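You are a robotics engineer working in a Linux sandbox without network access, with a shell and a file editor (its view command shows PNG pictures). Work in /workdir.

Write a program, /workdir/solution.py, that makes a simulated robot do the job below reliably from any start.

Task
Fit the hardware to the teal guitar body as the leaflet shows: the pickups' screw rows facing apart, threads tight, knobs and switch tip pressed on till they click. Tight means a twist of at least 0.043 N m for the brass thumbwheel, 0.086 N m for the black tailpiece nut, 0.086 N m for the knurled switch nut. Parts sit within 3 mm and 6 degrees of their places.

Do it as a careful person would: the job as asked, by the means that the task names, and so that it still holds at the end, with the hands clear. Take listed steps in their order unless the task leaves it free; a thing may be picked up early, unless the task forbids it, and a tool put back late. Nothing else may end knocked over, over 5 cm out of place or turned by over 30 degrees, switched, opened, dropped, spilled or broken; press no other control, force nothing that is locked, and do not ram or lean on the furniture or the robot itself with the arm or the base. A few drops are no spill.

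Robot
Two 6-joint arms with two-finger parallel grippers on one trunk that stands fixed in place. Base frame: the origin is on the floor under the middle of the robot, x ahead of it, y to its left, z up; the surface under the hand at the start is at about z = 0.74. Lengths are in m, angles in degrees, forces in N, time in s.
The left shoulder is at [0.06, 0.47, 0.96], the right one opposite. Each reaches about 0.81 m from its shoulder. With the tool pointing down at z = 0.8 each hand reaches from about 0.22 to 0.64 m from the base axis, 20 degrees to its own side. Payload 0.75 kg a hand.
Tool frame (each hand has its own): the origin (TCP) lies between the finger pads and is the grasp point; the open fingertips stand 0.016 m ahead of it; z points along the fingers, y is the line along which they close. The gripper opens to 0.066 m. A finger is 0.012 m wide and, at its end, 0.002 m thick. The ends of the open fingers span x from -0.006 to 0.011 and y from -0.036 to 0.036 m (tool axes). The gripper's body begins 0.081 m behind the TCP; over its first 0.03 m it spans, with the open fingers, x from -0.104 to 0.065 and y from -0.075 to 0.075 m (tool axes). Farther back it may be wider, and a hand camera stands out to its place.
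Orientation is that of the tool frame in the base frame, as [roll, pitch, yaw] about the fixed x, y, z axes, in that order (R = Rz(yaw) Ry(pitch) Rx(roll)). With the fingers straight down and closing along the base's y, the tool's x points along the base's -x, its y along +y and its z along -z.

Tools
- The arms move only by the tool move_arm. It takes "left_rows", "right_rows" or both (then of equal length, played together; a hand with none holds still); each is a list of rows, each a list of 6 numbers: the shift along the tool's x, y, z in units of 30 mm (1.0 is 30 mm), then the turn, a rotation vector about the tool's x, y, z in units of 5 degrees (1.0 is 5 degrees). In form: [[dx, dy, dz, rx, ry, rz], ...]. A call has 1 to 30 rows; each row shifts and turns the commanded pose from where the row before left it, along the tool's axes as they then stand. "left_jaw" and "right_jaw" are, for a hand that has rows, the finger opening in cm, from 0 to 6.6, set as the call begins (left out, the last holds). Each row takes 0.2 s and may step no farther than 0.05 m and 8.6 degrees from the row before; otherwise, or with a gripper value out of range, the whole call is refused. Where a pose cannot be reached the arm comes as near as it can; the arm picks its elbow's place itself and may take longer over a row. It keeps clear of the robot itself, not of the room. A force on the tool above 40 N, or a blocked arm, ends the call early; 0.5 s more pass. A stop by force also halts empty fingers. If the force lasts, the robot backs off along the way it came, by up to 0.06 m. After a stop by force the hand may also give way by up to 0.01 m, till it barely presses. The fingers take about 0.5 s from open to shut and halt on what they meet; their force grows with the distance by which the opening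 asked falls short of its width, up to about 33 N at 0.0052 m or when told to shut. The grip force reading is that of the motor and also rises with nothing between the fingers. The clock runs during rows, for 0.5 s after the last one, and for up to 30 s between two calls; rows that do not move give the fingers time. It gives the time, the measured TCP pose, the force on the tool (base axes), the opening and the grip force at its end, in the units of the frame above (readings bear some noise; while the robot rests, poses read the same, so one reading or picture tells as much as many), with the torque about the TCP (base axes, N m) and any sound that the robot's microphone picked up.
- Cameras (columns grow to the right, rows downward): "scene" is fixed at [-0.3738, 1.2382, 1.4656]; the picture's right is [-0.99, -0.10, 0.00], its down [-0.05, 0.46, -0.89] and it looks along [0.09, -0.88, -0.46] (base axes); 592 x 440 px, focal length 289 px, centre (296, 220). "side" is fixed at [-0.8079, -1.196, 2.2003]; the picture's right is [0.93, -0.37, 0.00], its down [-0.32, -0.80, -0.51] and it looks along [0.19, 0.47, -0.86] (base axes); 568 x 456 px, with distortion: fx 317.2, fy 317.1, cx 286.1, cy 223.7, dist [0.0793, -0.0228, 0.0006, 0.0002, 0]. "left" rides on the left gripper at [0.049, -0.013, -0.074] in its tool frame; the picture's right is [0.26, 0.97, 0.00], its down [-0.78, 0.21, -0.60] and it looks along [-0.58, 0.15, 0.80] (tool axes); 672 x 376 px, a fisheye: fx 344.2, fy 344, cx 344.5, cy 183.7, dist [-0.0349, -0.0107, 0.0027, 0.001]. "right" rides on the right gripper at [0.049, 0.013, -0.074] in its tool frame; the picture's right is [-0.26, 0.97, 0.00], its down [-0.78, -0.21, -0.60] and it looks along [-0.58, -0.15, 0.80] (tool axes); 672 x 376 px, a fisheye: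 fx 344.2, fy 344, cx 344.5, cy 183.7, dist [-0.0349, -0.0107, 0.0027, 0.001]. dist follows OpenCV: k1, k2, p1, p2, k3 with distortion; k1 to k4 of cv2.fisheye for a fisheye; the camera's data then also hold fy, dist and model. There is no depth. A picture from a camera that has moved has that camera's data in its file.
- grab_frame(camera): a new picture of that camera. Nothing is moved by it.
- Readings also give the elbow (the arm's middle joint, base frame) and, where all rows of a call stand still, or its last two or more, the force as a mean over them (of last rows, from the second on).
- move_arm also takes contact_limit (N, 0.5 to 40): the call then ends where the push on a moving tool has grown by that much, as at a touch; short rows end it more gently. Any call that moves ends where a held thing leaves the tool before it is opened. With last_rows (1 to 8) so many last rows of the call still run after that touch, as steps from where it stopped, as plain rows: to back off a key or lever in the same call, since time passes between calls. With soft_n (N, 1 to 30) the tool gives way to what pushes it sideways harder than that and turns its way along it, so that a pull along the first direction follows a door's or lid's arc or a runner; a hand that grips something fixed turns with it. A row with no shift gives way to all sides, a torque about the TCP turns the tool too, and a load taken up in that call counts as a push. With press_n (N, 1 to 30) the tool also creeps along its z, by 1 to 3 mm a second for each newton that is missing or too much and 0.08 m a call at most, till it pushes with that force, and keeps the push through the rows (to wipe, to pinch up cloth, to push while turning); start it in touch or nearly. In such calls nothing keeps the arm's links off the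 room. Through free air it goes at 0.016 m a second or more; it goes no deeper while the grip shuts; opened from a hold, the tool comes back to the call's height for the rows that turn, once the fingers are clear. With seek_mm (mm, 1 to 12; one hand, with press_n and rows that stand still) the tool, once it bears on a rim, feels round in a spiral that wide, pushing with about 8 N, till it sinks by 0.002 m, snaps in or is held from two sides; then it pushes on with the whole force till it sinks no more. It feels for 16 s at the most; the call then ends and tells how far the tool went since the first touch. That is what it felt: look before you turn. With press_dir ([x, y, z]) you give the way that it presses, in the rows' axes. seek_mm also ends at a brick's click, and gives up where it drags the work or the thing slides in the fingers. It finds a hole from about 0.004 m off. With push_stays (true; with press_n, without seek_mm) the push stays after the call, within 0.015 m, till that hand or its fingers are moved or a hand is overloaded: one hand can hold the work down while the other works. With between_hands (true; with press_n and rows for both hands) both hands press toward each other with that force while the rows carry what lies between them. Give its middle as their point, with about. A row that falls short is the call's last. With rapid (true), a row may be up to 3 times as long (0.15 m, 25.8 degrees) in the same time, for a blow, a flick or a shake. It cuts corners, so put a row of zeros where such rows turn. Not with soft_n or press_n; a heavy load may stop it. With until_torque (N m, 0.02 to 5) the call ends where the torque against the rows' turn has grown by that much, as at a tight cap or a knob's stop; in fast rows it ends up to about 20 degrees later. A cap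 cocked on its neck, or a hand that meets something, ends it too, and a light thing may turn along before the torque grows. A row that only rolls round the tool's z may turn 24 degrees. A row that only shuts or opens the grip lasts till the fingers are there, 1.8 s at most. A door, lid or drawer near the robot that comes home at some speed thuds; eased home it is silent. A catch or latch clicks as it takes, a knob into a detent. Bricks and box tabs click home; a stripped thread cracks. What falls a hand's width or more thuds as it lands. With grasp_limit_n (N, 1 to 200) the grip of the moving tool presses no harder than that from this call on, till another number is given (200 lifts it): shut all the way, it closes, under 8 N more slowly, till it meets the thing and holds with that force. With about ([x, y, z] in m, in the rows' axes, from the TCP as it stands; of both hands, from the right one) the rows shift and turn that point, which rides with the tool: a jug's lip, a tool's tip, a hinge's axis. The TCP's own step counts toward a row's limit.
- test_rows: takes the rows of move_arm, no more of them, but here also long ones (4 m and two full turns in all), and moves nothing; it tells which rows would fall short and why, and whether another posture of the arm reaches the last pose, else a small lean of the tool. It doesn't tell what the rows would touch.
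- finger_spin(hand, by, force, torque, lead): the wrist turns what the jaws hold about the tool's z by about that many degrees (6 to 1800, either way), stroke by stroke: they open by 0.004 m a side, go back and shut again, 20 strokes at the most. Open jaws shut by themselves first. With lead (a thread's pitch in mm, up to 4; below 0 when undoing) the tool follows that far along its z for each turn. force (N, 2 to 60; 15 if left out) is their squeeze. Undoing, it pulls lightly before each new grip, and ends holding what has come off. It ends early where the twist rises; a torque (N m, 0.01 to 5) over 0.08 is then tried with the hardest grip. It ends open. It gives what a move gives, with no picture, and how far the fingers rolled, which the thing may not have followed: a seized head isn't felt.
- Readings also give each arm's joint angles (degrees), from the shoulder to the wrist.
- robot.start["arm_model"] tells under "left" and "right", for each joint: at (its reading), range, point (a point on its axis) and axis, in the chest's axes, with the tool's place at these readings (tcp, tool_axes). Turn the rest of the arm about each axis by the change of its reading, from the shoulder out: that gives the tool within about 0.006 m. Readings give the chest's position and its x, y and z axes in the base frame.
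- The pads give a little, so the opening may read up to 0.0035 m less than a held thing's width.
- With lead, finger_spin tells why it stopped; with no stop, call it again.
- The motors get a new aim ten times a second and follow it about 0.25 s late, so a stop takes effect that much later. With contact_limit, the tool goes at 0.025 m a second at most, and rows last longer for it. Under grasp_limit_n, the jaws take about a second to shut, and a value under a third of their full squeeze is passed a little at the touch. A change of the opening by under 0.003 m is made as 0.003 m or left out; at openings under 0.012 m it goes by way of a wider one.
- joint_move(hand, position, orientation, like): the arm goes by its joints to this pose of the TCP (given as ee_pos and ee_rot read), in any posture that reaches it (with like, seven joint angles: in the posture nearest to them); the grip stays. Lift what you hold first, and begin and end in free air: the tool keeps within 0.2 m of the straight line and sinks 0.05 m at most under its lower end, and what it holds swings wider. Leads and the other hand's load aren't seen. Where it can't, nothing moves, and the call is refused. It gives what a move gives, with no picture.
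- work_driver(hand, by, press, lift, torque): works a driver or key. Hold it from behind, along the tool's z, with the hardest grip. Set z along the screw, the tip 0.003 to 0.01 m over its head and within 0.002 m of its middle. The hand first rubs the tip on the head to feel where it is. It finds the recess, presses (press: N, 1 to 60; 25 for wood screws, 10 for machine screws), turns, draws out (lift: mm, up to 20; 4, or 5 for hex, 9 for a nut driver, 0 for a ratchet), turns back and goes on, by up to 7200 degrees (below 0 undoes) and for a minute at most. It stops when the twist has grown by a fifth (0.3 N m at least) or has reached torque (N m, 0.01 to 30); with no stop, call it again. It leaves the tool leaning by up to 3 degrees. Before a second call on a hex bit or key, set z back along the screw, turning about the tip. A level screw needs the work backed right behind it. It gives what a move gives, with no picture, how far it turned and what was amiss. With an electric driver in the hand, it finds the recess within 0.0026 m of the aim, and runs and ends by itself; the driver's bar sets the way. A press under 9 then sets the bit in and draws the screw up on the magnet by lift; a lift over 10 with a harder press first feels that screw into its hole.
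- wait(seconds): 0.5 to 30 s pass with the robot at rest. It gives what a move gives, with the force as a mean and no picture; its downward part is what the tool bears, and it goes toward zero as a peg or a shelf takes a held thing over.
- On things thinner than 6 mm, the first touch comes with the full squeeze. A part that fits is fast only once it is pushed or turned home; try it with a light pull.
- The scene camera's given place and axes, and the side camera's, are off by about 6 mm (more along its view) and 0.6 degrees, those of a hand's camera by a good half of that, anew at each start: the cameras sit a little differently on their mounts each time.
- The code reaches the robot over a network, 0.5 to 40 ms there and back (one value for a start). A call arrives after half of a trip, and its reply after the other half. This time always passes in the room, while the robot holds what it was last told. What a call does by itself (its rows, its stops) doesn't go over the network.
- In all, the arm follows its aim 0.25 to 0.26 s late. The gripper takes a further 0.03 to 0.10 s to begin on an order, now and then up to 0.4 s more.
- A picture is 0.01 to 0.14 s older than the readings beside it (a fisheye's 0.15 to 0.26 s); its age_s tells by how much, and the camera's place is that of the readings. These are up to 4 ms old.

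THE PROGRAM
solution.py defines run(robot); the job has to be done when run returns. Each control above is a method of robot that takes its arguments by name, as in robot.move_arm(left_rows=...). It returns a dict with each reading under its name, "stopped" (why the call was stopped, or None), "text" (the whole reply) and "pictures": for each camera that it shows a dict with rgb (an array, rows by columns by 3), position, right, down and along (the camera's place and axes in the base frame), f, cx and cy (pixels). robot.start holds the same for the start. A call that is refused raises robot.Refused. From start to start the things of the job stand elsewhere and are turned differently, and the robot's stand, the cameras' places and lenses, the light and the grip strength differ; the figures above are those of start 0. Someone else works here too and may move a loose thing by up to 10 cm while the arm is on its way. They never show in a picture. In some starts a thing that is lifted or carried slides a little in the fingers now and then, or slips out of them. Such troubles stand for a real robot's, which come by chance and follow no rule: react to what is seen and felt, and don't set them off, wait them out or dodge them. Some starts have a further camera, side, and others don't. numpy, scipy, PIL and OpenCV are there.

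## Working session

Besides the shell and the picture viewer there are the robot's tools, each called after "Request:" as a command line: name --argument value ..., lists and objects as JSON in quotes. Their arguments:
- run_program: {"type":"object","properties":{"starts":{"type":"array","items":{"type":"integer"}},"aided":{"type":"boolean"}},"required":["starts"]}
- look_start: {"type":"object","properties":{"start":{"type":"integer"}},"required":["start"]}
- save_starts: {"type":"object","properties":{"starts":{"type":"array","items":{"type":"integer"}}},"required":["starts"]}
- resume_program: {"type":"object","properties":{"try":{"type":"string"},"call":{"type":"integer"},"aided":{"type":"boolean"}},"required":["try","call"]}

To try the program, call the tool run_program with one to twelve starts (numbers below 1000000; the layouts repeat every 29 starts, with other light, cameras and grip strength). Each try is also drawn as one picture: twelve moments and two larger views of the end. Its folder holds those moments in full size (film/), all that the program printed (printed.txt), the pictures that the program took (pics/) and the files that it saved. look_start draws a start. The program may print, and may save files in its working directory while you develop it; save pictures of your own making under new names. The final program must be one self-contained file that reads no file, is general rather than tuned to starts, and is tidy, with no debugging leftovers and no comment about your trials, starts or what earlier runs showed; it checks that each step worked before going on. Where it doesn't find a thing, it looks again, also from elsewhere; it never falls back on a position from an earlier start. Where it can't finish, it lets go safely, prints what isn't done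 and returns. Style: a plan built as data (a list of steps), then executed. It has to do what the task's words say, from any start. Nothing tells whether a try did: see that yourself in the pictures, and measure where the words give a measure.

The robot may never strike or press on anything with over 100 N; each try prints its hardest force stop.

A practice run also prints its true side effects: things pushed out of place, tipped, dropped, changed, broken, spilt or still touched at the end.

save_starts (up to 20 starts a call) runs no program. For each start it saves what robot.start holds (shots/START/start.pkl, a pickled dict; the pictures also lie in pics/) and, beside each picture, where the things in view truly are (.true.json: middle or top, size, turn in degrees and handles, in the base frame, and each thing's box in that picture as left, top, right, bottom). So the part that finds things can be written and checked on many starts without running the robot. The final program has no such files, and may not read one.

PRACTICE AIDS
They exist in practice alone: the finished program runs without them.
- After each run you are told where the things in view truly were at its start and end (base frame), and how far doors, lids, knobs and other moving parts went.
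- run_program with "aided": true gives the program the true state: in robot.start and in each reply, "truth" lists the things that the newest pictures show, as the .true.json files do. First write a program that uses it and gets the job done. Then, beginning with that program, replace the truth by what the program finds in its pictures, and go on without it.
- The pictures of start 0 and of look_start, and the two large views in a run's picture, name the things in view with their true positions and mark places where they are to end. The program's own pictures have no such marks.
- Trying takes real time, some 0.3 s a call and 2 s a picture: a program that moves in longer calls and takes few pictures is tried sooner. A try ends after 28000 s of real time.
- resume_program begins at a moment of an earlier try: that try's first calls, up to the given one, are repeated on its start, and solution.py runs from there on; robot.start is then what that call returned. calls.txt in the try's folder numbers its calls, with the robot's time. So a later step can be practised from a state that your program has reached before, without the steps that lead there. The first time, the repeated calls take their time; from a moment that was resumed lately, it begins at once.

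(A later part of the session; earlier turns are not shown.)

View /workdir/pics/a.png

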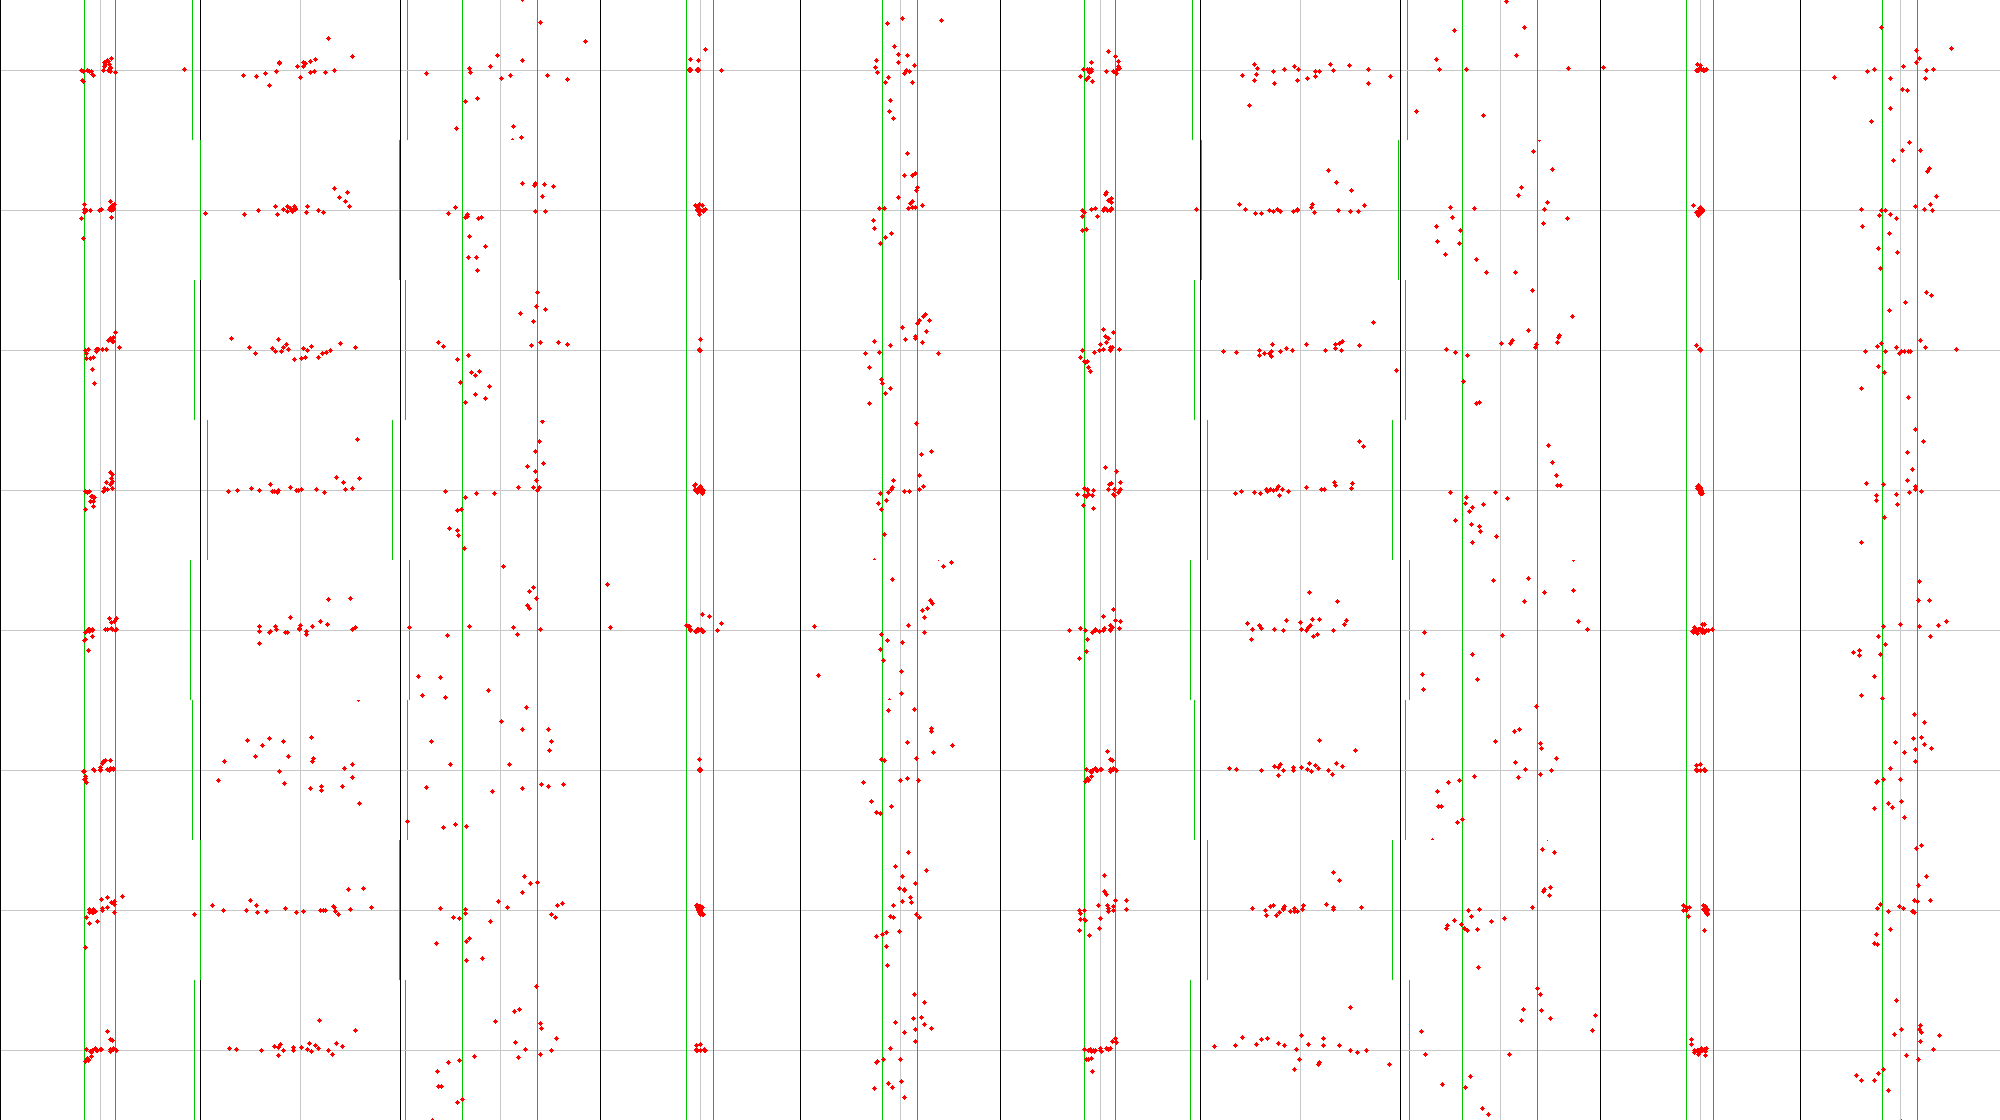

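```bash
cd /workdir; ls dev dev/src runs; wc -l dev/src/*.py; cat dev/mk.sh; cat dev/src/a_geom.py dev/src/b_arm.py
```

```text
dev:
V.pkl
V2.pkl
arm1.py
cal1.py
cal2.py
cam.py
e1.py
e2.py
explore_base.py
fing.py
gba.py
gba2.py
geo.py
hooks.py
idj.py
idj2.py
idj3.py
kin.py
kin0.py
lay.py
leafposes.txt
leafrect.py
lib.py
m.json
mk.sh
mont.py
p1.py
plan_leaf.py
src
t1.py
t10.py
t2.py
t3.py
t4.py
t5.py
t6.py
t7.py
t8.py
t9.py
u1.py
u2.py
u3.py
u4.py
u5.py
u6.py
v.py
w1.py
w2.py
w3.py
w4.py
w5.py
w6.py
w7.py
w8.py
x1.py
x2.py
x3.py
x4.py

dev/src:
a_geom.py
b_arm.py
c_vision.py
d_body.py
e_parts.py
f_search.py
g_plan.py
h_shop.py
i_hands.py
k_plan.py

runs:
002_start1
004_start0
005_start0
006_start0
006_start1
006_start2
006_start3
007_start0
007_start14
007_start19
007_start26
008_start0
009_start0
010_start0
011_start0
012_start0
013_start0
014_start1
014_start2
014_start3
015_start0
016_start0
017_start0
017_start14
017_start18
017_start19
017_start24
017_start26
017_start27
017_start9
018_start0
018_start9
019_start0
019_start27
019_start9
   86 dev/src/a_geom.py
  232 dev/src/b_arm.py
  209 dev/src/c_vision.py
  126 dev/src/d_body.py
  102 dev/src/e_parts.py
   78 dev/src/f_search.py
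  159 dev/src/g_plan.py
  160 dev/src/h_shop.py
  130 dev/src/i_hands.py
   30 dev/src/k_plan.py
 1312 total
#!/bin/bash
cd /workdir; cat dev/src/*.py "$@" > solution.py; python3 -c "import ast;ast.parse(open('solution.py').read())"
"""Fits the hardware to the teal guitar body in the order of the leaflet.

Lengths are in millimetres, angles in degrees, poses are 4x4 matrices.
"""
import itertools
from dataclasses import dataclass, field

import cv2
import numpy as np
from scipy import ndimage
from scipy.optimize import least_squares
from scipy.spatial.transform import Rotation

TABLE = 740.0
UP = np.array([0.0, 0.0, 1.0])


class Trouble(Exception):
    """A step did not work out."""


# ---------------------------------------------------------------- poses

def pose(point=(0, 0, 0), axes=np.eye(3)):
    result = np.eye(4)
    result[:3, :3], result[:3, 3] = axes, point
    return result


def shift(x=0.0, y=0.0, z=0.0):
    return pose((x, y, z))


def turn(x=0.0, y=0.0, z=0.0):
    return pose(axes=cv2.Rodrigues(np.radians(np.array([x, y, z], float)))[0])


def nudge(six):
    return shift(*six[:3]) @ turn(*six[3:])


def inverse(a):
    return pose(-a[:3, :3].T @ a[:3, 3], a[:3, :3].T)


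def offset(a, b):
    """Shift and rotation vector that lead from a to b, in the axes of a."""
    step = inverse(a) @ b
    return np.r_[step[:3, 3], Rotation.from_matrix(step[:3, :3]).as_rotvec(degrees=True)]


def apply(a, points):
    return np.asarray(points, float) @ a[:3, :3].T + a[:3, 3]


def unit(v):
    return v / (np.linalg.norm(v, axis=-1, keepdims=True) + 1e-12)


def bearing(v):
    return np.degrees(np.arctan2(v[1], v[0]))


def wrap(angle, period=360.0):
    return (angle + period / 2) % period - period / 2


def apart(a, b):
    """Horizontal distance between two poses."""
    return np.hypot(*(a[:2, 3] - b[:2, 3]))


def tilt(a):
    return np.degrees(np.arccos(np.clip(a[2, 2], -1, 1)))


def raised(a, height):
    return shift(z=height) @ a


def tool_pose(point, heading, lean=0.0, toward=None):
    """Fingers down, camera looking along heading, the tips swung by lean toward a bearing."""
    toward = heading if toward is None else toward
    return shift(*point) @ turn(z=toward) @ turn(y=-lean) @ turn(z=heading - toward) @ turn(y=180)


# ---------------------------------------------------------------- arms

JOINT_RANGE = np.array([[-100, 100], [-95, 68], [15, 172], [-100, 100], [18, 120], [-165, 165]])
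UPPER_ARM, FOREARM, HAND = np.array([59.55, 0.0, 300.0]), 300.0, 199.8
GIVE = np.array([0.32, 0.53, 0.32, 0.6, 0.82, 0.74])    # degrees per N m
REACH = 596.0
FINGERTIP = 16.0
OPEN = 66.0
CRUISE = 836.0


class Arm:
    """One arm: its kinematics, its calibration and its soft, sticky joints."""

    def __init__(self, robot, name):
        self.robot, self.name = robot, name
        self.side = -1 if name == "left" else 1
        self.shoulder = np.array([60.0, -470.0 * self.side, 960.0])
        self.zero = np.zeros(6)
        self.base = np.zeros(3)
        self.tint = np.ones(3)
        along = unit(np.array([-0.578, -0.154 * self.side, 0.801]))
        right = unit(np.array([-0.2588 * self.side, 0.9659, 0.0]))
        down = unit(np.cross(along, right))
        self.mount = pose((49, 13 * self.side, -74), np.c_[np.cross(down, along), down, along])
        self.read(robot.start)
        self.sense = np.zeros(6)
        self.anchor()

    def links(self, q):
        upper = shift(*self.shoulder) @ turn(z=self.side * q[0]) @ turn(y=q[1])
        fore = upper @ shift(*UPPER_ARM) @ turn(y=q[2])
        wrist = fore @ shift(z=FOREARM) @ turn(z=self.side * q[3])
        return upper, fore, wrist, wrist @ turn(y=q[4]) @ turn(z=self.side * q[5]) @ shift(z=HAND)

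    def forward(self, q):
        return self.links(q)[3]

    def backward(self, tool):
        """Joint angles for a pose or an array of poses, and the distance from shoulder to wrist that it needs."""
        wrist = tool[..., :3, 3] - HAND * tool[..., :3, 2] - self.shoulder
        span, upper = np.linalg.norm(wrist, axis=-1), np.linalg.norm(UPPER_ARM)
        bend = np.arccos(np.clip((span ** 2 - upper ** 2 - FOREARM ** 2) / (2 * upper * FOREARM), -1, 0.9995))
        swing = np.arctan2(wrist[..., 1], wrist[..., 0])
        rise = np.arccos(wrist[..., 2] / span) - np.arctan2(FOREARM * np.sin(bend), upper + FOREARM * np.cos(bend))
        kink = np.arctan2(UPPER_ARM[0], UPPER_ARM[2])
        across = np.stack([-np.sin(swing), np.cos(swing), 0 * swing], -1)
        ahead = np.stack([np.cos(swing) * np.sin(rise + bend), np.sin(swing) * np.sin(rise + bend), np.cos(rise + bend)], -1)
        rest = np.stack([np.cross(across, ahead), across, ahead], -2) @ tool[..., :3, :3]
        angles = [self.side * swing, rise - kink, bend + kink, self.side * np.arctan2(rest[..., 1, 2], rest[..., 0, 2]),
                  np.arccos(np.clip(rest[..., 2, 2], -1, 1)), self.side * np.arctan2(rest[..., 2, 1], -rest[..., 2, 0])]
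        return np.degrees(np.stack(angles, -1)), span

    def solve(self, tool):
        """Motor angles that truly put the tool at a pose."""
        q, span = self.backward(shift(*-self.base) @ tool)
        return q - self.zero, span

    def effort(self, tools):
        """How awkward each of an array of poses is; infinite where the arm cannot work."""
        q, span = self.solve(tools)
        span = np.maximum(span, self.solve(raised(tools, 25))[1])
        lean = np.degrees(np.arccos(np.clip(-tools[..., 2, 2], -1, 1)))
        cost = (lean / 20) ** 2 + (np.maximum(span - 565, 0) / 20) ** 2 + 0.6 * (q[..., 5] / 160) ** 2
        able = (span < REACH) & (lean < 52) & (q > JOINT_RANGE[:, 0]).all(-1) & (q < JOINT_RANGE[:, 1]).all(-1)
        return np.where(able, cost, np.inf)

    def correct(self, joints, reading):
        return shift(*self.base) @ self.forward(joints + self.zero) @ inverse(self.forward(joints)) @ reading

    def read(self, reply):
        self.reply = reply
        axes = Rotation.from_euler("xyz", reply[self.name + "_ee_rot"], degrees=True).as_matrix()
        self.reading = pose(np.array(reply[self.name + "_ee_pos"]) * 1000, axes)
        self.joints = np.delete(np.array(reply[self.name + "_joint angles"], float), 2)
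        finer = self.backward(self.reading)[0]
        if abs(finer - self.joints).max() < 0.25:
            self.joints = (finer + self.joints) / 2
        self.gap = reply[self.name + "_finger_gap"] * 1000
        return reply

    @property
    def tool(self):
        return self.correct(self.joints, self.reading)

    def slopes(self, q):
        """Shift and turn of the tool, in the base's axes, for a degree of each joint."""
        upper, fore, wrist, tool = self.links(q)
        axes = np.array([self.side * UP, upper[:3, 1], fore[:3, 1], self.side * wrist[:3, 2], wrist[:3, 1], self.side * tool[:3, 2]])
        pivots = np.array([link[:3, 3] for link in (upper, upper, fore, wrist, wrist, wrist)])
        return np.c_[np.radians(np.cross(axes, tool[:3, 3] - pivots)), axes].T

    def weight(self, q):
        """The torque that the arm's weight puts on each joint."""
        upper, fore, wrist, tool = self.links(q)
        masses = [(0.8, apply(upper, UPPER_ARM * 0.65)), (0.75, apply(fore, [0, 0, 165])), (1.1, apply(tool, [0, 0, -110]))]
        load = np.zeros(6)
        for joint, link, axis in ((1, upper, upper[:3, 1]), (2, fore, fore[:3, 1]), (3, wrist, self.side * wrist[:3, 2]),
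                                  (4, wrist, wrist[:3, 1])):
            lever = sum(mass * (centre - link[:3, 3]) for mass, centre in masses[min(joint - 1, 2):])
            load[joint] = 0.00981 * (axis[1] * lever[0] - axis[0] * lever[1])
        return load

    def slack(self, q):
        """How far each joint sags under the arm's weight, and how far it sticks."""
        load = self.weight(q)
        return load * [0, 0.16, 0.085, 0.4, 0.2, 0], [0.19, 0.36, 0.47, 0.17, 0.22, 0.2] + abs(load) * [0, 0.088, 0, 0, 0, 0]

    def torques(self):
        """What each motor gives beyond holding the arm up."""
        force = np.array(self.reply.get(self.name + "_mean force", self.reply[self.name + "_contact_force"]))
        moment = self.reply[self.name + "_moment"] - np.cross(HAND / 1000 * self.reading[:3, 2], force)
        torques = -np.r_[np.degrees(force) / 1000, moment] @ self.slopes(self.joints)
        return torques + self.weight(self.joints) * [0, 0.076, 0.041, 0, 0, 0]

    def send(self, aims, jaw=None, free=True, **options):
        """Plays a list of joint aims; returns the reason if the robot stopped early."""
        rows, start = [], self.joints
        for aim in aims:
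            step = offset(self.forward(self.aim), self.forward(aim))
            swing = abs(aim - self.aim)
            count = int(max(np.linalg.norm(step[:3]) / 46, np.linalg.norm(step[3:]) / 8.2, swing.max() / 12)
                        if swing[:5].any() else swing[5] / 23) + 1
            poses = [self.forward(q) for q in np.linspace(self.aim, aim, count + 1)]
            rows += [(offset(a, b) / [30, 30, 30, 5, 5, 5]).round(7).tolist() for a, b in zip(poses, poses[1:])]
            self.sense = np.where(abs(aim - self.aim) > 0.01, np.sign(aim - self.aim), self.sense)
            self.aim = aim
        if jaw is not None:
            options[self.name + "_jaw"] = float(np.clip(jaw, 0, OPEN)) / 10
        for first in range(0, len(rows), 30):
            if self.read(self.robot.move_arm(**{self.name + "_rows": rows[first:first + 30]}, **options))["stopped"]:
                self.anchor()
                return self.reply["stopped"]
        sag, stick = self.slack(self.joints)
        lead, moved = self.aim + sag - self.joints, self.joints - start
        if free:
            slid = (moved * self.sense > 0.25) & (lead * self.sense > 0)
            lead = np.clip(np.where(slid, (lead + self.sense * stick) / 2, lead), -stick, stick)
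        self.aim = self.joints - sag + lead + [0.12, 0.15, 0.5, 0.3, 0.35, 0.1] * (self.torques() * GIVE - lead)
        return None

    def anchor(self):
        """Finds the motors' aims anew from their torques."""
        self.aim = self.joints - self.slack(self.joints)[0] + self.torques() * GIVE

    def follow(self, path, jaw=None, rest=0, **options):
        """Leads the joints along a list of motor angles, making up for sag and stiction."""
        last, aims = self.joints, [self.aim]
        for q in path:
            sag, stick = self.slack(q)
            held = np.clip(aims[-1], q - sag - stick, q - sag + stick)
            aim = np.where(abs(q - last) > 0.03, q - sag + np.sign(q - last) * stick, held)
            aim[2] = max(aim[2], 13.0)
            aims.append(aim)
            last = q
        return self.send(aims[1:] + aims[-1:] * rest, jaw, **options)

    def shifted(self, way):
        return self.backward(shift(*way) @ self.forward(self.aim))[0]

    def steer(self, way, rows=2, **options):
        """A fine move. The command is only shifted, never turned, since the robot takes turns in coarse steps."""
        slopes, (sag, stick) = self.slopes(self.joints), self.slack(self.joints)
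        lead, shares = self.aim + sag - self.joints, np.linalg.inv(slopes)[:, :3]

        def misfit(command):
            beyond = np.outer([1, -1], lead + shares @ command) - stick
            outcome = slopes @ ([0.06, -0.06] @ np.logaddexp(0, beyond / 0.06))
            return np.r_[(outcome - np.r_[way, 0, 0, 0]) * [1, 1, 0.45, 0.4, 0.4, 0.4], 0.02 * (command - way)]

        outward = np.r_[unit((self.reading[:3, 3] - self.shoulder)[:2]), 0]
        starts = [way + across * outward + down * UP for across in (-2, 2) for down in (0, 8 * np.sign(way[2]))]
        command = min((least_squares(misfit, start, max_nfev=12) for start in starts), key=lambda result: result.cost).x
        return self.send([self.shifted(command * (row + 1) / rows) for row in range(rows)], **options)

    def line(self, start, goal, step):
        """Motor angles along a straight line of the tool's point."""
        first, last = self.solve(start)[0], self.solve(goal)[0]
        way = goal[:3, 3] - start[:3, 3]
        count = int(max(np.linalg.norm(way) / step, abs(last - first)[3:].sum() / 7.5)) + 1
        return [self.solve(pose(start[:3, 3] + way * share, self.forward(first + (last - first) * share + self.zero)[:3, :3]))[0]
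                for share in np.linspace(0, 1, count + 1)[1:]]

    def move(self, *goals, step=20.0, **options):
        poses = [self.tool, *goals]
        return self.follow([q for a, b in zip(poses, poses[1:]) for q in self.line(a, b, step)], **options)

    def miss(self, goal):
        return goal[:3, 3] - self.tool[:3, 3]

    def settle(self, goal, across=0.4, height=1.5, tries=4):
        """Steers until the tool's point is at a pose within the given margins, unless something is in the way."""
        for _ in range(tries):
            way = self.miss(goal)
            if np.hypot(*way[:2]) < across and abs(way[2]) < height:
                break
            self.steer(way, rows=max(2, int(np.linalg.norm(way) / 3)))
            log('      steer', -self.miss(goal).round(2))  # dev
            if self.miss(goal)[2] < min(-3, 0.5 * way[2]):
                break

    def within_reach(self, tool):
        """The same point, with the tool leaning more if the wrist could not get there."""
        toward = bearing(tool[:3, 3] - self.shoulder)
        swing = turn(z=toward) @ turn(y=-1) @ turn(z=-toward)
        for _ in range(50):
            if self.solve(tool)[1] < REACH:
                break
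            tool = pose(tool[:3, 3], (swing @ tool)[:3, :3])
        return tool

    def travel(self, goal, hang=FINGERTIP, **options):
        """Up, across and down to a pose; hang is how far the fingers or their load reach below the tool's point."""
        here, level = self.tool, CRUISE + hang
        via = [self.within_reach(raised(a, level - a[2, 3])) for a in (here, goal) if a[2, 3] < level - 3]
        path = [q for a, b in zip([here] + via, via + [goal]) for q in self.line(a, b, 14 if apart(a, b) < 5 else 32)]
        if self.follow(path, **options):
            raise Trouble(f"the {self.name} arm was stopped on its way: {self.reply['stopped']}")

    def park(self):
        spot = tool_pose((300, -430 * self.side, 930), 0)
        if apart(self.tool, spot) > 15:
            self.travel(spot)

    def set_jaw(self, gap, rows=2, **options):
        self.send([self.aim] * rows, gap, **options)

    def roll(self, angle, wait=0, **options):
        """Turns the last joint alone, after some rows at rest that give the fingers time."""
        return self.send([self.aim] * wait + [np.r_[self.aim[:5], angle]], **options)
```

```bash
cd /workdir; cat dev/src/c_vision.py dev/src/d_body.py
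```

```text
# ---------------------------------------------------------------- pictures

def finger_edges(gap):
    """The three straight edges of each fingertip that stand against the background."""
    lines = []
    for side in (-1, 1):
        mirror = np.array([1, side, 1])
        for start, way, first, last in (((8.3, 0.05, 16.0), (-1, -0.01, -0.04), 1.5, 8.5),
                                        ((-1.35, -0.05, 15.6), (-0.37, 0.10, -1), 2, 30),
                                        ((8.3, 1.94, 16.0), (0.21, 0.43, -1), 1.5, 22)):
            points = (start + np.outer(np.linspace(first, last, 14), way) + [0, gap / 2, 0]) * mirror
            sense = side * (1 if way[0] > 0 else -1)
            lines.append(np.c_[points, np.tile(way * mirror * sense, (14, 1))])
    return np.vstack(lines)


def finger_screens(gap):
    """Convex solids that hide what the fingers hide from their camera."""
    tip = [(8.3, 0, 16), (8.3, 2, 16), (-1.4, 0, 16), (-23, 6, -47), (-33, 73, -46), (9, 6, -26), (17, 25, -31)]
    root = [(13, 6, -24), (5, 30, -22), (15, 6, -34), (27, 29, -46), (-7, 12, -60), (22, 26, -68), (-26, 6, -48),
            (-18, 34, -50), (-20, 10, -76), (-24, 50, -84)]
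    return [(np.array(solid) + [0, gap / 2, 0]) * [1, side, 1] for solid in (tip, root) for side in (-1, 1)]


def outline_of(corners, eye, spacing):
    """Points and directions along the silhouette of a convex solid seen from eye."""
    ahead = unit(corners.mean(0) - eye)
    across = unit(np.cross(ahead, np.eye(3)[abs(ahead).argmin()]))
    rays = corners - eye
    flat = rays @ np.c_[across, np.cross(ahead, across)] / np.maximum(rays @ ahead, 1e-3)[:, None]
    order = cv2.convexHull((flat * 1000).astype(np.float32), returnPoints=False)[:, 0]
    order = np.r_[order, order[0]]
    lengths = np.r_[0, np.cumsum(np.linalg.norm(np.diff(flat[order], axis=0), axis=1) + 1e-9)]
    count = int(np.clip(lengths[-1] / spacing, 12, 400))
    along = (np.arange(count) + 0.5) / count * lengths[-1]
    piece = np.searchsorted(lengths, along) - 1
    first, way = corners[order[piece]], np.diff(corners[order], axis=0)[piece]
    share = (along - lengths[piece]) / np.diff(lengths)[piece]
    return np.c_[first + way * share[:, None], unit(way)]


class Picture:
    """A frame of a hand camera, with the pose of the hand that took it."""

    def __init__(self, arm, frame):
        self.arm, self.joints, self.reading, self.gap = arm, arm.joints, arm.reading, arm.gap
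        self.focal = np.array([frame["f"], frame["fy"]])
        self.centre = np.array([frame["cx"], frame["cy"]])
        self.distortion = np.r_[frame["dist"][::-1], 1.0]
        self.rgb = cv2.GaussianBlur(np.asarray(frame["rgb"], np.float32), (0, 0), 0.6)
        self.layers = {}
        self.place()

    def place(self):
        """Takes over the arm's present calibration."""
        self.tool = self.arm.correct(self.joints, self.reading)
        self.camera = self.tool @ self.arm.mount
        rows, columns = np.indices(self.rgb.shape[:2])
        self.hidden = (np.hypot(columns - self.centre[0], rows - self.centre[1]) > 345).astype(np.uint8)
        for solid in finger_screens(self.gap):
            self.cover(self.hidden, apply(self.tool, solid), 2)

    def project(self, points):
        local = (points - self.camera[:3, 3]) @ self.camera[:3, :3]
        radius = np.hypot(local[..., 0], local[..., 1]) + 1e-9
        angle = np.minimum(np.arctan2(radius, local[..., 2]), 1.5)
        scale = angle * np.polyval(self.distortion, angle ** 2) / radius
        return self.centre + self.focal * local[..., :2] * scale[..., None]

    def cover(self, mask, corners, margin):
        """Paints the silhouette of a convex solid into a mask."""
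        polygon = self.project(outline_of(corners, self.camera[:3, 3], 0.012)[:, :3])
        polygon = [np.round(polygon * 8).astype(np.int32)]
        cv2.fillPoly(mask, polygon, 1, shift=3)
        if margin:
            cv2.polylines(mask, polygon, True, 1, 2 * margin, shift=3)

    def screened(self, solids, margin=2):
        """The mask of hidden pixels, with some convex solids added."""
        mask = self.hidden.copy()
        for corners in solids:
            if (unit(corners - self.camera[:3, 3]) @ self.camera[:3, 2]).max() > 0.5:
                self.cover(mask, corners, margin)
        return mask

    def layer(self, name):
        if name not in self.layers:
            self.layers[name] = LOOKS[name](self.rgb * self.arm.tint).astype(np.float32)
            if name == "gold":
                glare = ramp(self.rgb[..., :2].min(2), 225, 245) * ramp(self.rgb[..., 2] / (self.rgb[..., 1] + 1), 0.92, 0.82)
                self.layers[name] = np.maximum(self.layers[name], glare)
        return self.layers[name]


def sample(image, pixels, outside=0.0):
    pixels = np.asarray(pixels, np.float32)
    return cv2.remap(image, pixels[..., 0], pixels[..., 1], cv2.INTER_LINEAR, borderValue=outside)


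def ramp(value, low, high):
    return np.clip((value - low) / (high - low), 0, 1)


def neutral(rgb):
    return ramp((rgb.min(2) + 4) / (rgb.max(2) + 4), 0.6, 0.8)


# How much each pixel looks like a material; colours are scaled so that the table reads as WOOD.
WOOD = np.array([190.0, 149.0, 105.0])
LOOKS = {
    "finger": lambda rgb: -np.log(rgb.max(2) + 20) / 1.2,
    "bare": lambda rgb: (rgb @ [1, -0.5, -0.5]) / 70,
    "pale": lambda rgb: neutral(rgb) * ramp(rgb.max(2), 50, 95),
    "black": lambda rgb: np.maximum(ramp(rgb.max(2), 80, 45), neutral(rgb) * ramp(rgb.max(2), 160, 110)),
    "gold": lambda rgb: ramp((rgb[..., 2] + 4) / (rgb[..., 1] + 4), 0.68, 0.52) * ramp(rgb[..., 0], 45, 85),
    "bright": lambda rgb: np.log(rgb.min(2) + 20) / 0.7,
    "mixed": lambda rgb: np.max([LOOKS[name](rgb) for name in ("pale", "black", "gold")], axis=0),
}


def find_edges(picture, look, edges, span, hidden):
    """Looks across model edges (world points and directions) for the step from the material to its surroundings.

    Returns which were in view, how clear each step is, its distance in pixels and the pixels per millimetre of each point.
    """
    points = edges[:, :3]
    pixels = picture.project(points)
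    slope = (picture.project(points[:, None] + 0.05 * np.eye(3)) - pixels[:, None]) / 0.05
    way = unit(np.einsum("ni,nij->nj", edges[:, 3:], slope))
    normal = np.c_[way[:, 1], -way[:, 0]]
    steps = np.arange(-span - 3, span + 3.01, 0.5)
    grid = pixels[:, None] + steps[:, None] * normal[:, None]
    covered = sample(hidden, grid, 1) > 0
    fall = -ndimage.gaussian_filter1d(sample(picture.layer(look), grid), 2.0, axis=1, order=1) * 6.5
    fall[ndimage.maximum_filter1d(covered, 7, axis=1)] = 0
    score = np.minimum(fall, 0.7 + 0.1 * fall) * np.exp(-0.5 * (steps / (span + 1)) ** 2)
    best, each = score[:, 6:-6].argmax(1) + 6, np.arange(len(points))
    clarity = fall[each, best]
    change = ndimage.gaussian_filter1d(sample(picture.rgb, grid), 1.2, axis=1, order=1)
    change = np.einsum("nkc,nc->nk", change, change[each, best])
    for _ in range(3):
        best = best + np.argmax([change[each, best + k] for k in (-1, 0, 1)], axis=0) - 1
    before, peak, after = (change[each, best + k] for k in (-1, 0, 1))
    distance = steps[best] + np.clip(0.25 * (before - after) / np.minimum(before - 2 * peak + after, -1e-9), -0.5, 0.5)
    visible = ~covered[:, len(steps) // 2 - 3:len(steps) // 2 + 4].any(1)
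    return visible, clarity, distance, np.einsum("nij,nj->ni", slope, normal)


@dataclass
class Fit:
    pose: np.ndarray
    seen: int
    matched: int
    weight: np.ndarray

    @property
    def quality(self):
        return self.matched / max(self.seen, 12)


def fit(views, guess, doubt, spans=(8, 5, 3, 2, 2), axes=None):
    """Moves a model until its edges lie on those in the pictures; the edges may all stand out a little, as under glare.

    views lists (picture, mask of hidden pixels, function that gives the edges); doubt is the prior spread along and about axes.
    """
    anchor = guess if axes is None else pose(guess[:3, 3], axes[:3, :3])
    prior, moved, result = np.diag(1 / np.square([*doubt, 0.3])), np.zeros(7), Fit(guess, 0, 0, np.zeros((6, 6)))
    for span in spans:
        frame, rows, gaps, seen = anchor @ nudge(moved[:6]), [np.zeros((0, 7))], [np.zeros(0)], 0
        for picture, hidden, edges_of in views:
            for look, edges in edges_of(result.pose, picture):
                if len(edges):
                    visible, clarity, distance, pull = find_edges(picture, look, edges, span, hidden)
                    good = visible & (clarity > 0.2)
                    pull, lever = pull[good] @ frame[:3, :3], apply(inverse(frame), edges[good, :3])
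                    rows.append(np.c_[pull, np.radians(np.cross(lever, pull)), np.ones(len(pull))])
                    gaps.append(distance[good])
                    seen += visible.sum()
        rows, gaps, step = np.vstack(rows), np.concatenate(gaps), np.zeros(7)
        for scale in np.geomspace(span / 1.5, max(span / 8, 0.4), 6):
            trust = 1 / (1 + ((rows @ step - gaps) / scale) ** 2) / max(scale, 0.7) ** 2
            weight = rows.T @ (rows * trust[:, None])
            step = np.linalg.solve(weight + prior + np.diag([0] * 6 + [50 * (span > 3)]), rows.T @ (trust * gaps) - prior @ moved)
        moved[:6] = offset(anchor, frame @ nudge(step[:6]))
        matched = int((abs(rows @ step - gaps) < 1.0).sum())
        result = Fit(anchor @ nudge(moved[:6]) @ inverse(anchor) @ guess, int(seen), matched, weight[:6, :6])
    return result


def carried(where, edges):
    return np.c_[apply(where, edges[:, :3]), edges[:, 3:] @ where[:3, :3].T]


def measure_mount(arm, pictures):
    """Finds how the camera sits on the hand from where the fingers appear."""
    for picture in pictures:
        picture.place()
    found = []
    for picture in pictures:
        clear = np.zeros_like(picture.hidden)
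        edges = finger_edges(picture.gap)
        found.append(fit([(picture, clear, lambda where, _: [("finger", carried(where, edges))])], picture.tool,
                         (3, 3, 3, 0.3, 0.3, 0.3), (26, 22, 14, 8, 5, 3, 2)))
    good = [offset(picture.tool, f.pose) for picture, f in zip(pictures, found) if f.quality > 0.6]
    if good:
        arm.mount = inverse(nudge(np.median(good, axis=0))) @ arm.mount
    return len(good)


# ---------------------------------------------------------------- the guitar body
# Its frame lies in the top face, x toward the neck, y toward the switch.

TOP = TABLE + 47
BODY_OUTLINE = np.array([
    (-204, 0), (-203, -30), (-198, -62), (-188, -98), (-172, -127), (-150, -147), (-120, -160), (-88, -163), (-55, -157),
    (-25, -143), (0, -130), (25, -118), (52, -113), (80, -118), (110, -126), (135, -127), (160, -122), (178, -110),
    (186, -95), (184, -84), (173, -73), (159, -63), (154, -52), (158, -41), (170, -35), (190, -34), (202, -29), (205, 0),
    (204, 29), (188, 35), (175, 44), (171, 54), (178, 67), (193, 78), (205, 87), (209, 100), (202, 117), (185, 128),
    (160, 131), (135, 128), (110, 121), (82, 111), (55, 106), (28, 111), (0, 125), (-28, 140), (-58, 153), (-88, 158),
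    (-118, 154), (-145, 143), (-168, 123), (-185, 97), (-196, 65), (-202, 35)], float)


def rounded(length, width, radius, pieces=6):
    """Corners of a rectangle with rounded corners, counter-clockwise."""
    corners = []
    for quarter, signs in enumerate(((1, 1), (-1, 1), (-1, -1), (1, -1))):
        angles = np.radians(np.linspace(0, 90, pieces + 1) + 90 * quarter)
        corners.append((np.array([length, width]) / 2 - radius) * signs + radius * np.c_[np.cos(angles), np.sin(angles)])
    return np.vstack(corners)


def disc(diameter):
    angles = np.radians(np.arange(0, 360, 10))
    return diameter / 2 * np.c_[np.cos(angles), np.sin(angles)]


def prism(polygon, low, high):
    return np.vstack([np.c_[polygon, np.full(len(polygon), z)] for z in (low, high)])


def lathe(*profile):
    return np.vstack([np.c_[disc(diameter), np.full(36, z)] for diameter, z in profile])


def rim(polygon, z=0.0, spacing=2.5, hole=False):
    """Edge points and directions around a flat polygon whose material lies inside, or outside for a hole."""
    loop = np.vstack([polygon, polygon[:1]])[::1 if hole else -1]
    lengths = np.r_[0, np.cumsum(np.linalg.norm(np.diff(loop, axis=0), axis=1) + 1e-9)]
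    along = np.linspace(0, lengths[-1], max(10, int(lengths[-1] / spacing)), endpoint=False)
    behind, ahead = (np.c_[np.interp(along + d, lengths, loop[:, 0], period=lengths[-1]),
                           np.interp(along + d, lengths, loop[:, 1], period=lengths[-1]), np.full(len(along), z)] for d in (-0.2, 0.2))
    return np.c_[(behind + ahead) / 2, unit(ahead - behind)]


CAVITIES = (shift(-5, 0), shift(88, 0))
POSTS = (shift(-58, 37), shift(-58, -37))
STUDS = (shift(-108, 41), shift(-108, -41))
JACK_HOLE = shift(-168.1, -30)
SLOT = shift(-83.1, -106.05) @ turn(z=8)
SWITCH = shift(150, 94)
STANDOFFS = (shift(54.5, -77.8), shift(130.1, -93.9), shift(112, -62.7))
POCKET = rim(rounded(100, 55.9, 5.6) + [175.05, 0], spacing=4)
LANDMARKS = [
    *(carried(at, rim(rounded(39.3, 71.3, 2.8), spacing=4)) for at in CAVITIES),
    *(carried(at, rim(disc(12.2), 1.0)) for at in POSTS),
    *(carried(at, rim(disc(14.1), 1.1)) for at in STUDS),
    carried(JACK_HOLE, rim(disc(17.5))),
    carried(SLOT, rim(rounded(139.8, 25.5, 12.75), spacing=4)),
    POCKET[POCKET[:, 0] < 190],
]


def plan_view(picture, image, frame, half, pitch, outside=0.0):
    """The picture laid flat on the xy plane of a frame."""
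    x, y = np.meshgrid(*(np.arange(-h, h + 0.1, pitch) for h in half))
    points = apply(frame, np.stack([x, y, 0 * x], -1))
    return sample(image, picture.project(points), outside), np.linalg.norm(points - picture.camera[:3, 3], axis=-1)


def match_body(picture, guess, slide, turns, heights=(0,)):
    """Rough pose of the body: slides a drawing of its top face over the teal in the picture."""
    pitch, half = 3.0, np.array([225, 180])
    drawing = np.zeros((2 * half[::-1] / pitch + 1).astype(int), np.float32)
    for polygon, value in [(BODY_OUTLINE, 1)] + [(mark[:, :2], 0) for mark in LANDMARKS]:
        cv2.fillPoly(drawing, [np.round((polygon + half) / pitch * 8).astype(np.int32)], value, shift=3)
    drawing = cv2.GaussianBlur(drawing, (0, 0), 0.8) - cv2.GaussianBlur(drawing, (0, 0), 5)
    teal = -np.clip(picture.layer("bare") * 3 + 0.5, -1, 1) * (1 - picture.hidden)
    best = (-np.inf, guess)
    for angle, height in itertools.product(turns, heights):
        frame = guess @ turn(z=angle) @ shift(z=height)
        flat, distance = plan_view(picture, teal, frame, half + slide, pitch)
        flat *= np.minimum(200 / distance, 1.5) ** 2
        _, score, _, cell = cv2.minMaxLoc(cv2.matchTemplate(flat, drawing, cv2.TM_CCORR))
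        if score > best[0]:
            best = (score, frame @ shift(*(np.array(cell) * pitch - slide)))
    return best[1]


def body_edges(where, picture):
    edges = carried(where, np.vstack(LANDMARKS))
    return [("bare", edges[np.linalg.norm(edges[:, :3] - picture.camera[:3, 3], axis=1) < 320])]


def calibrate(sightings, body):
    """Joint offsets of the arms and the body's pose, from where each picture shows the body."""
    arms = list(dict.fromkeys(picture.arm for picture, _, _ in sightings))
    doubt = np.tile([0.8, 0.3, 0.3, 2.5, 2.5, 2.5, 1.5, 1.5, 1.5], len(arms))

    def misfit(x):
        for arm, values in zip(arms, x[3:].reshape(-1, 9)):
            arm.zero, arm.base = values[:6].copy(), values[6:].copy()
        where = shift(x[0], x[1], TOP) @ turn(z=x[2])
        errors = [root @ offset(picture.arm.correct(picture.joints, picture.reading) @ picture.arm.mount @ seen, where)
                  for picture, seen, root in sightings]
        return np.r_[np.concatenate(errors), x[3:] / doubt]

    start = np.r_[body[:2, 3], bearing(body[:2, 0]), np.concatenate([np.r_[arm.zero, arm.base] for arm in arms])]
    x = least_squares(misfit, start, loss="soft_l1", f_scale=2.0, max_nfev=15).x
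    errors = misfit(x)[:6 * len(sightings)].reshape(-1, 6)
    return shift(x[0], x[1], TOP) @ turn(z=x[2]), np.sqrt((errors ** 2).mean(1))


def sight_body(picture, guess):
    """The body's pose in the camera's frame, with the weights that go with it; None if it is not clear."""
    found = fit([(picture, picture.hidden, body_edges)], guess, (12, 12, 12, 4, 4, 4), (14, 10, 6, 4, 3, 2))
    if found.matched < 50 or found.quality < 0.6:
        return None
    relative = inverse(picture.camera) @ found.pose
    hand = inverse(found.pose) @ picture.tool
    jitter = np.eye(6)
    jitter[:3, 3:] = np.radians(np.cross(hand[:3, 3], np.eye(3))).T
    spread = np.linalg.inv(found.weight + 1e-3 * np.eye(6)) + jitter @ np.diag([0.15] * 3 + [0.06] * 3) ** 2 @ jitter.T
    return picture, relative, np.linalg.inv(np.linalg.cholesky(spread))
```

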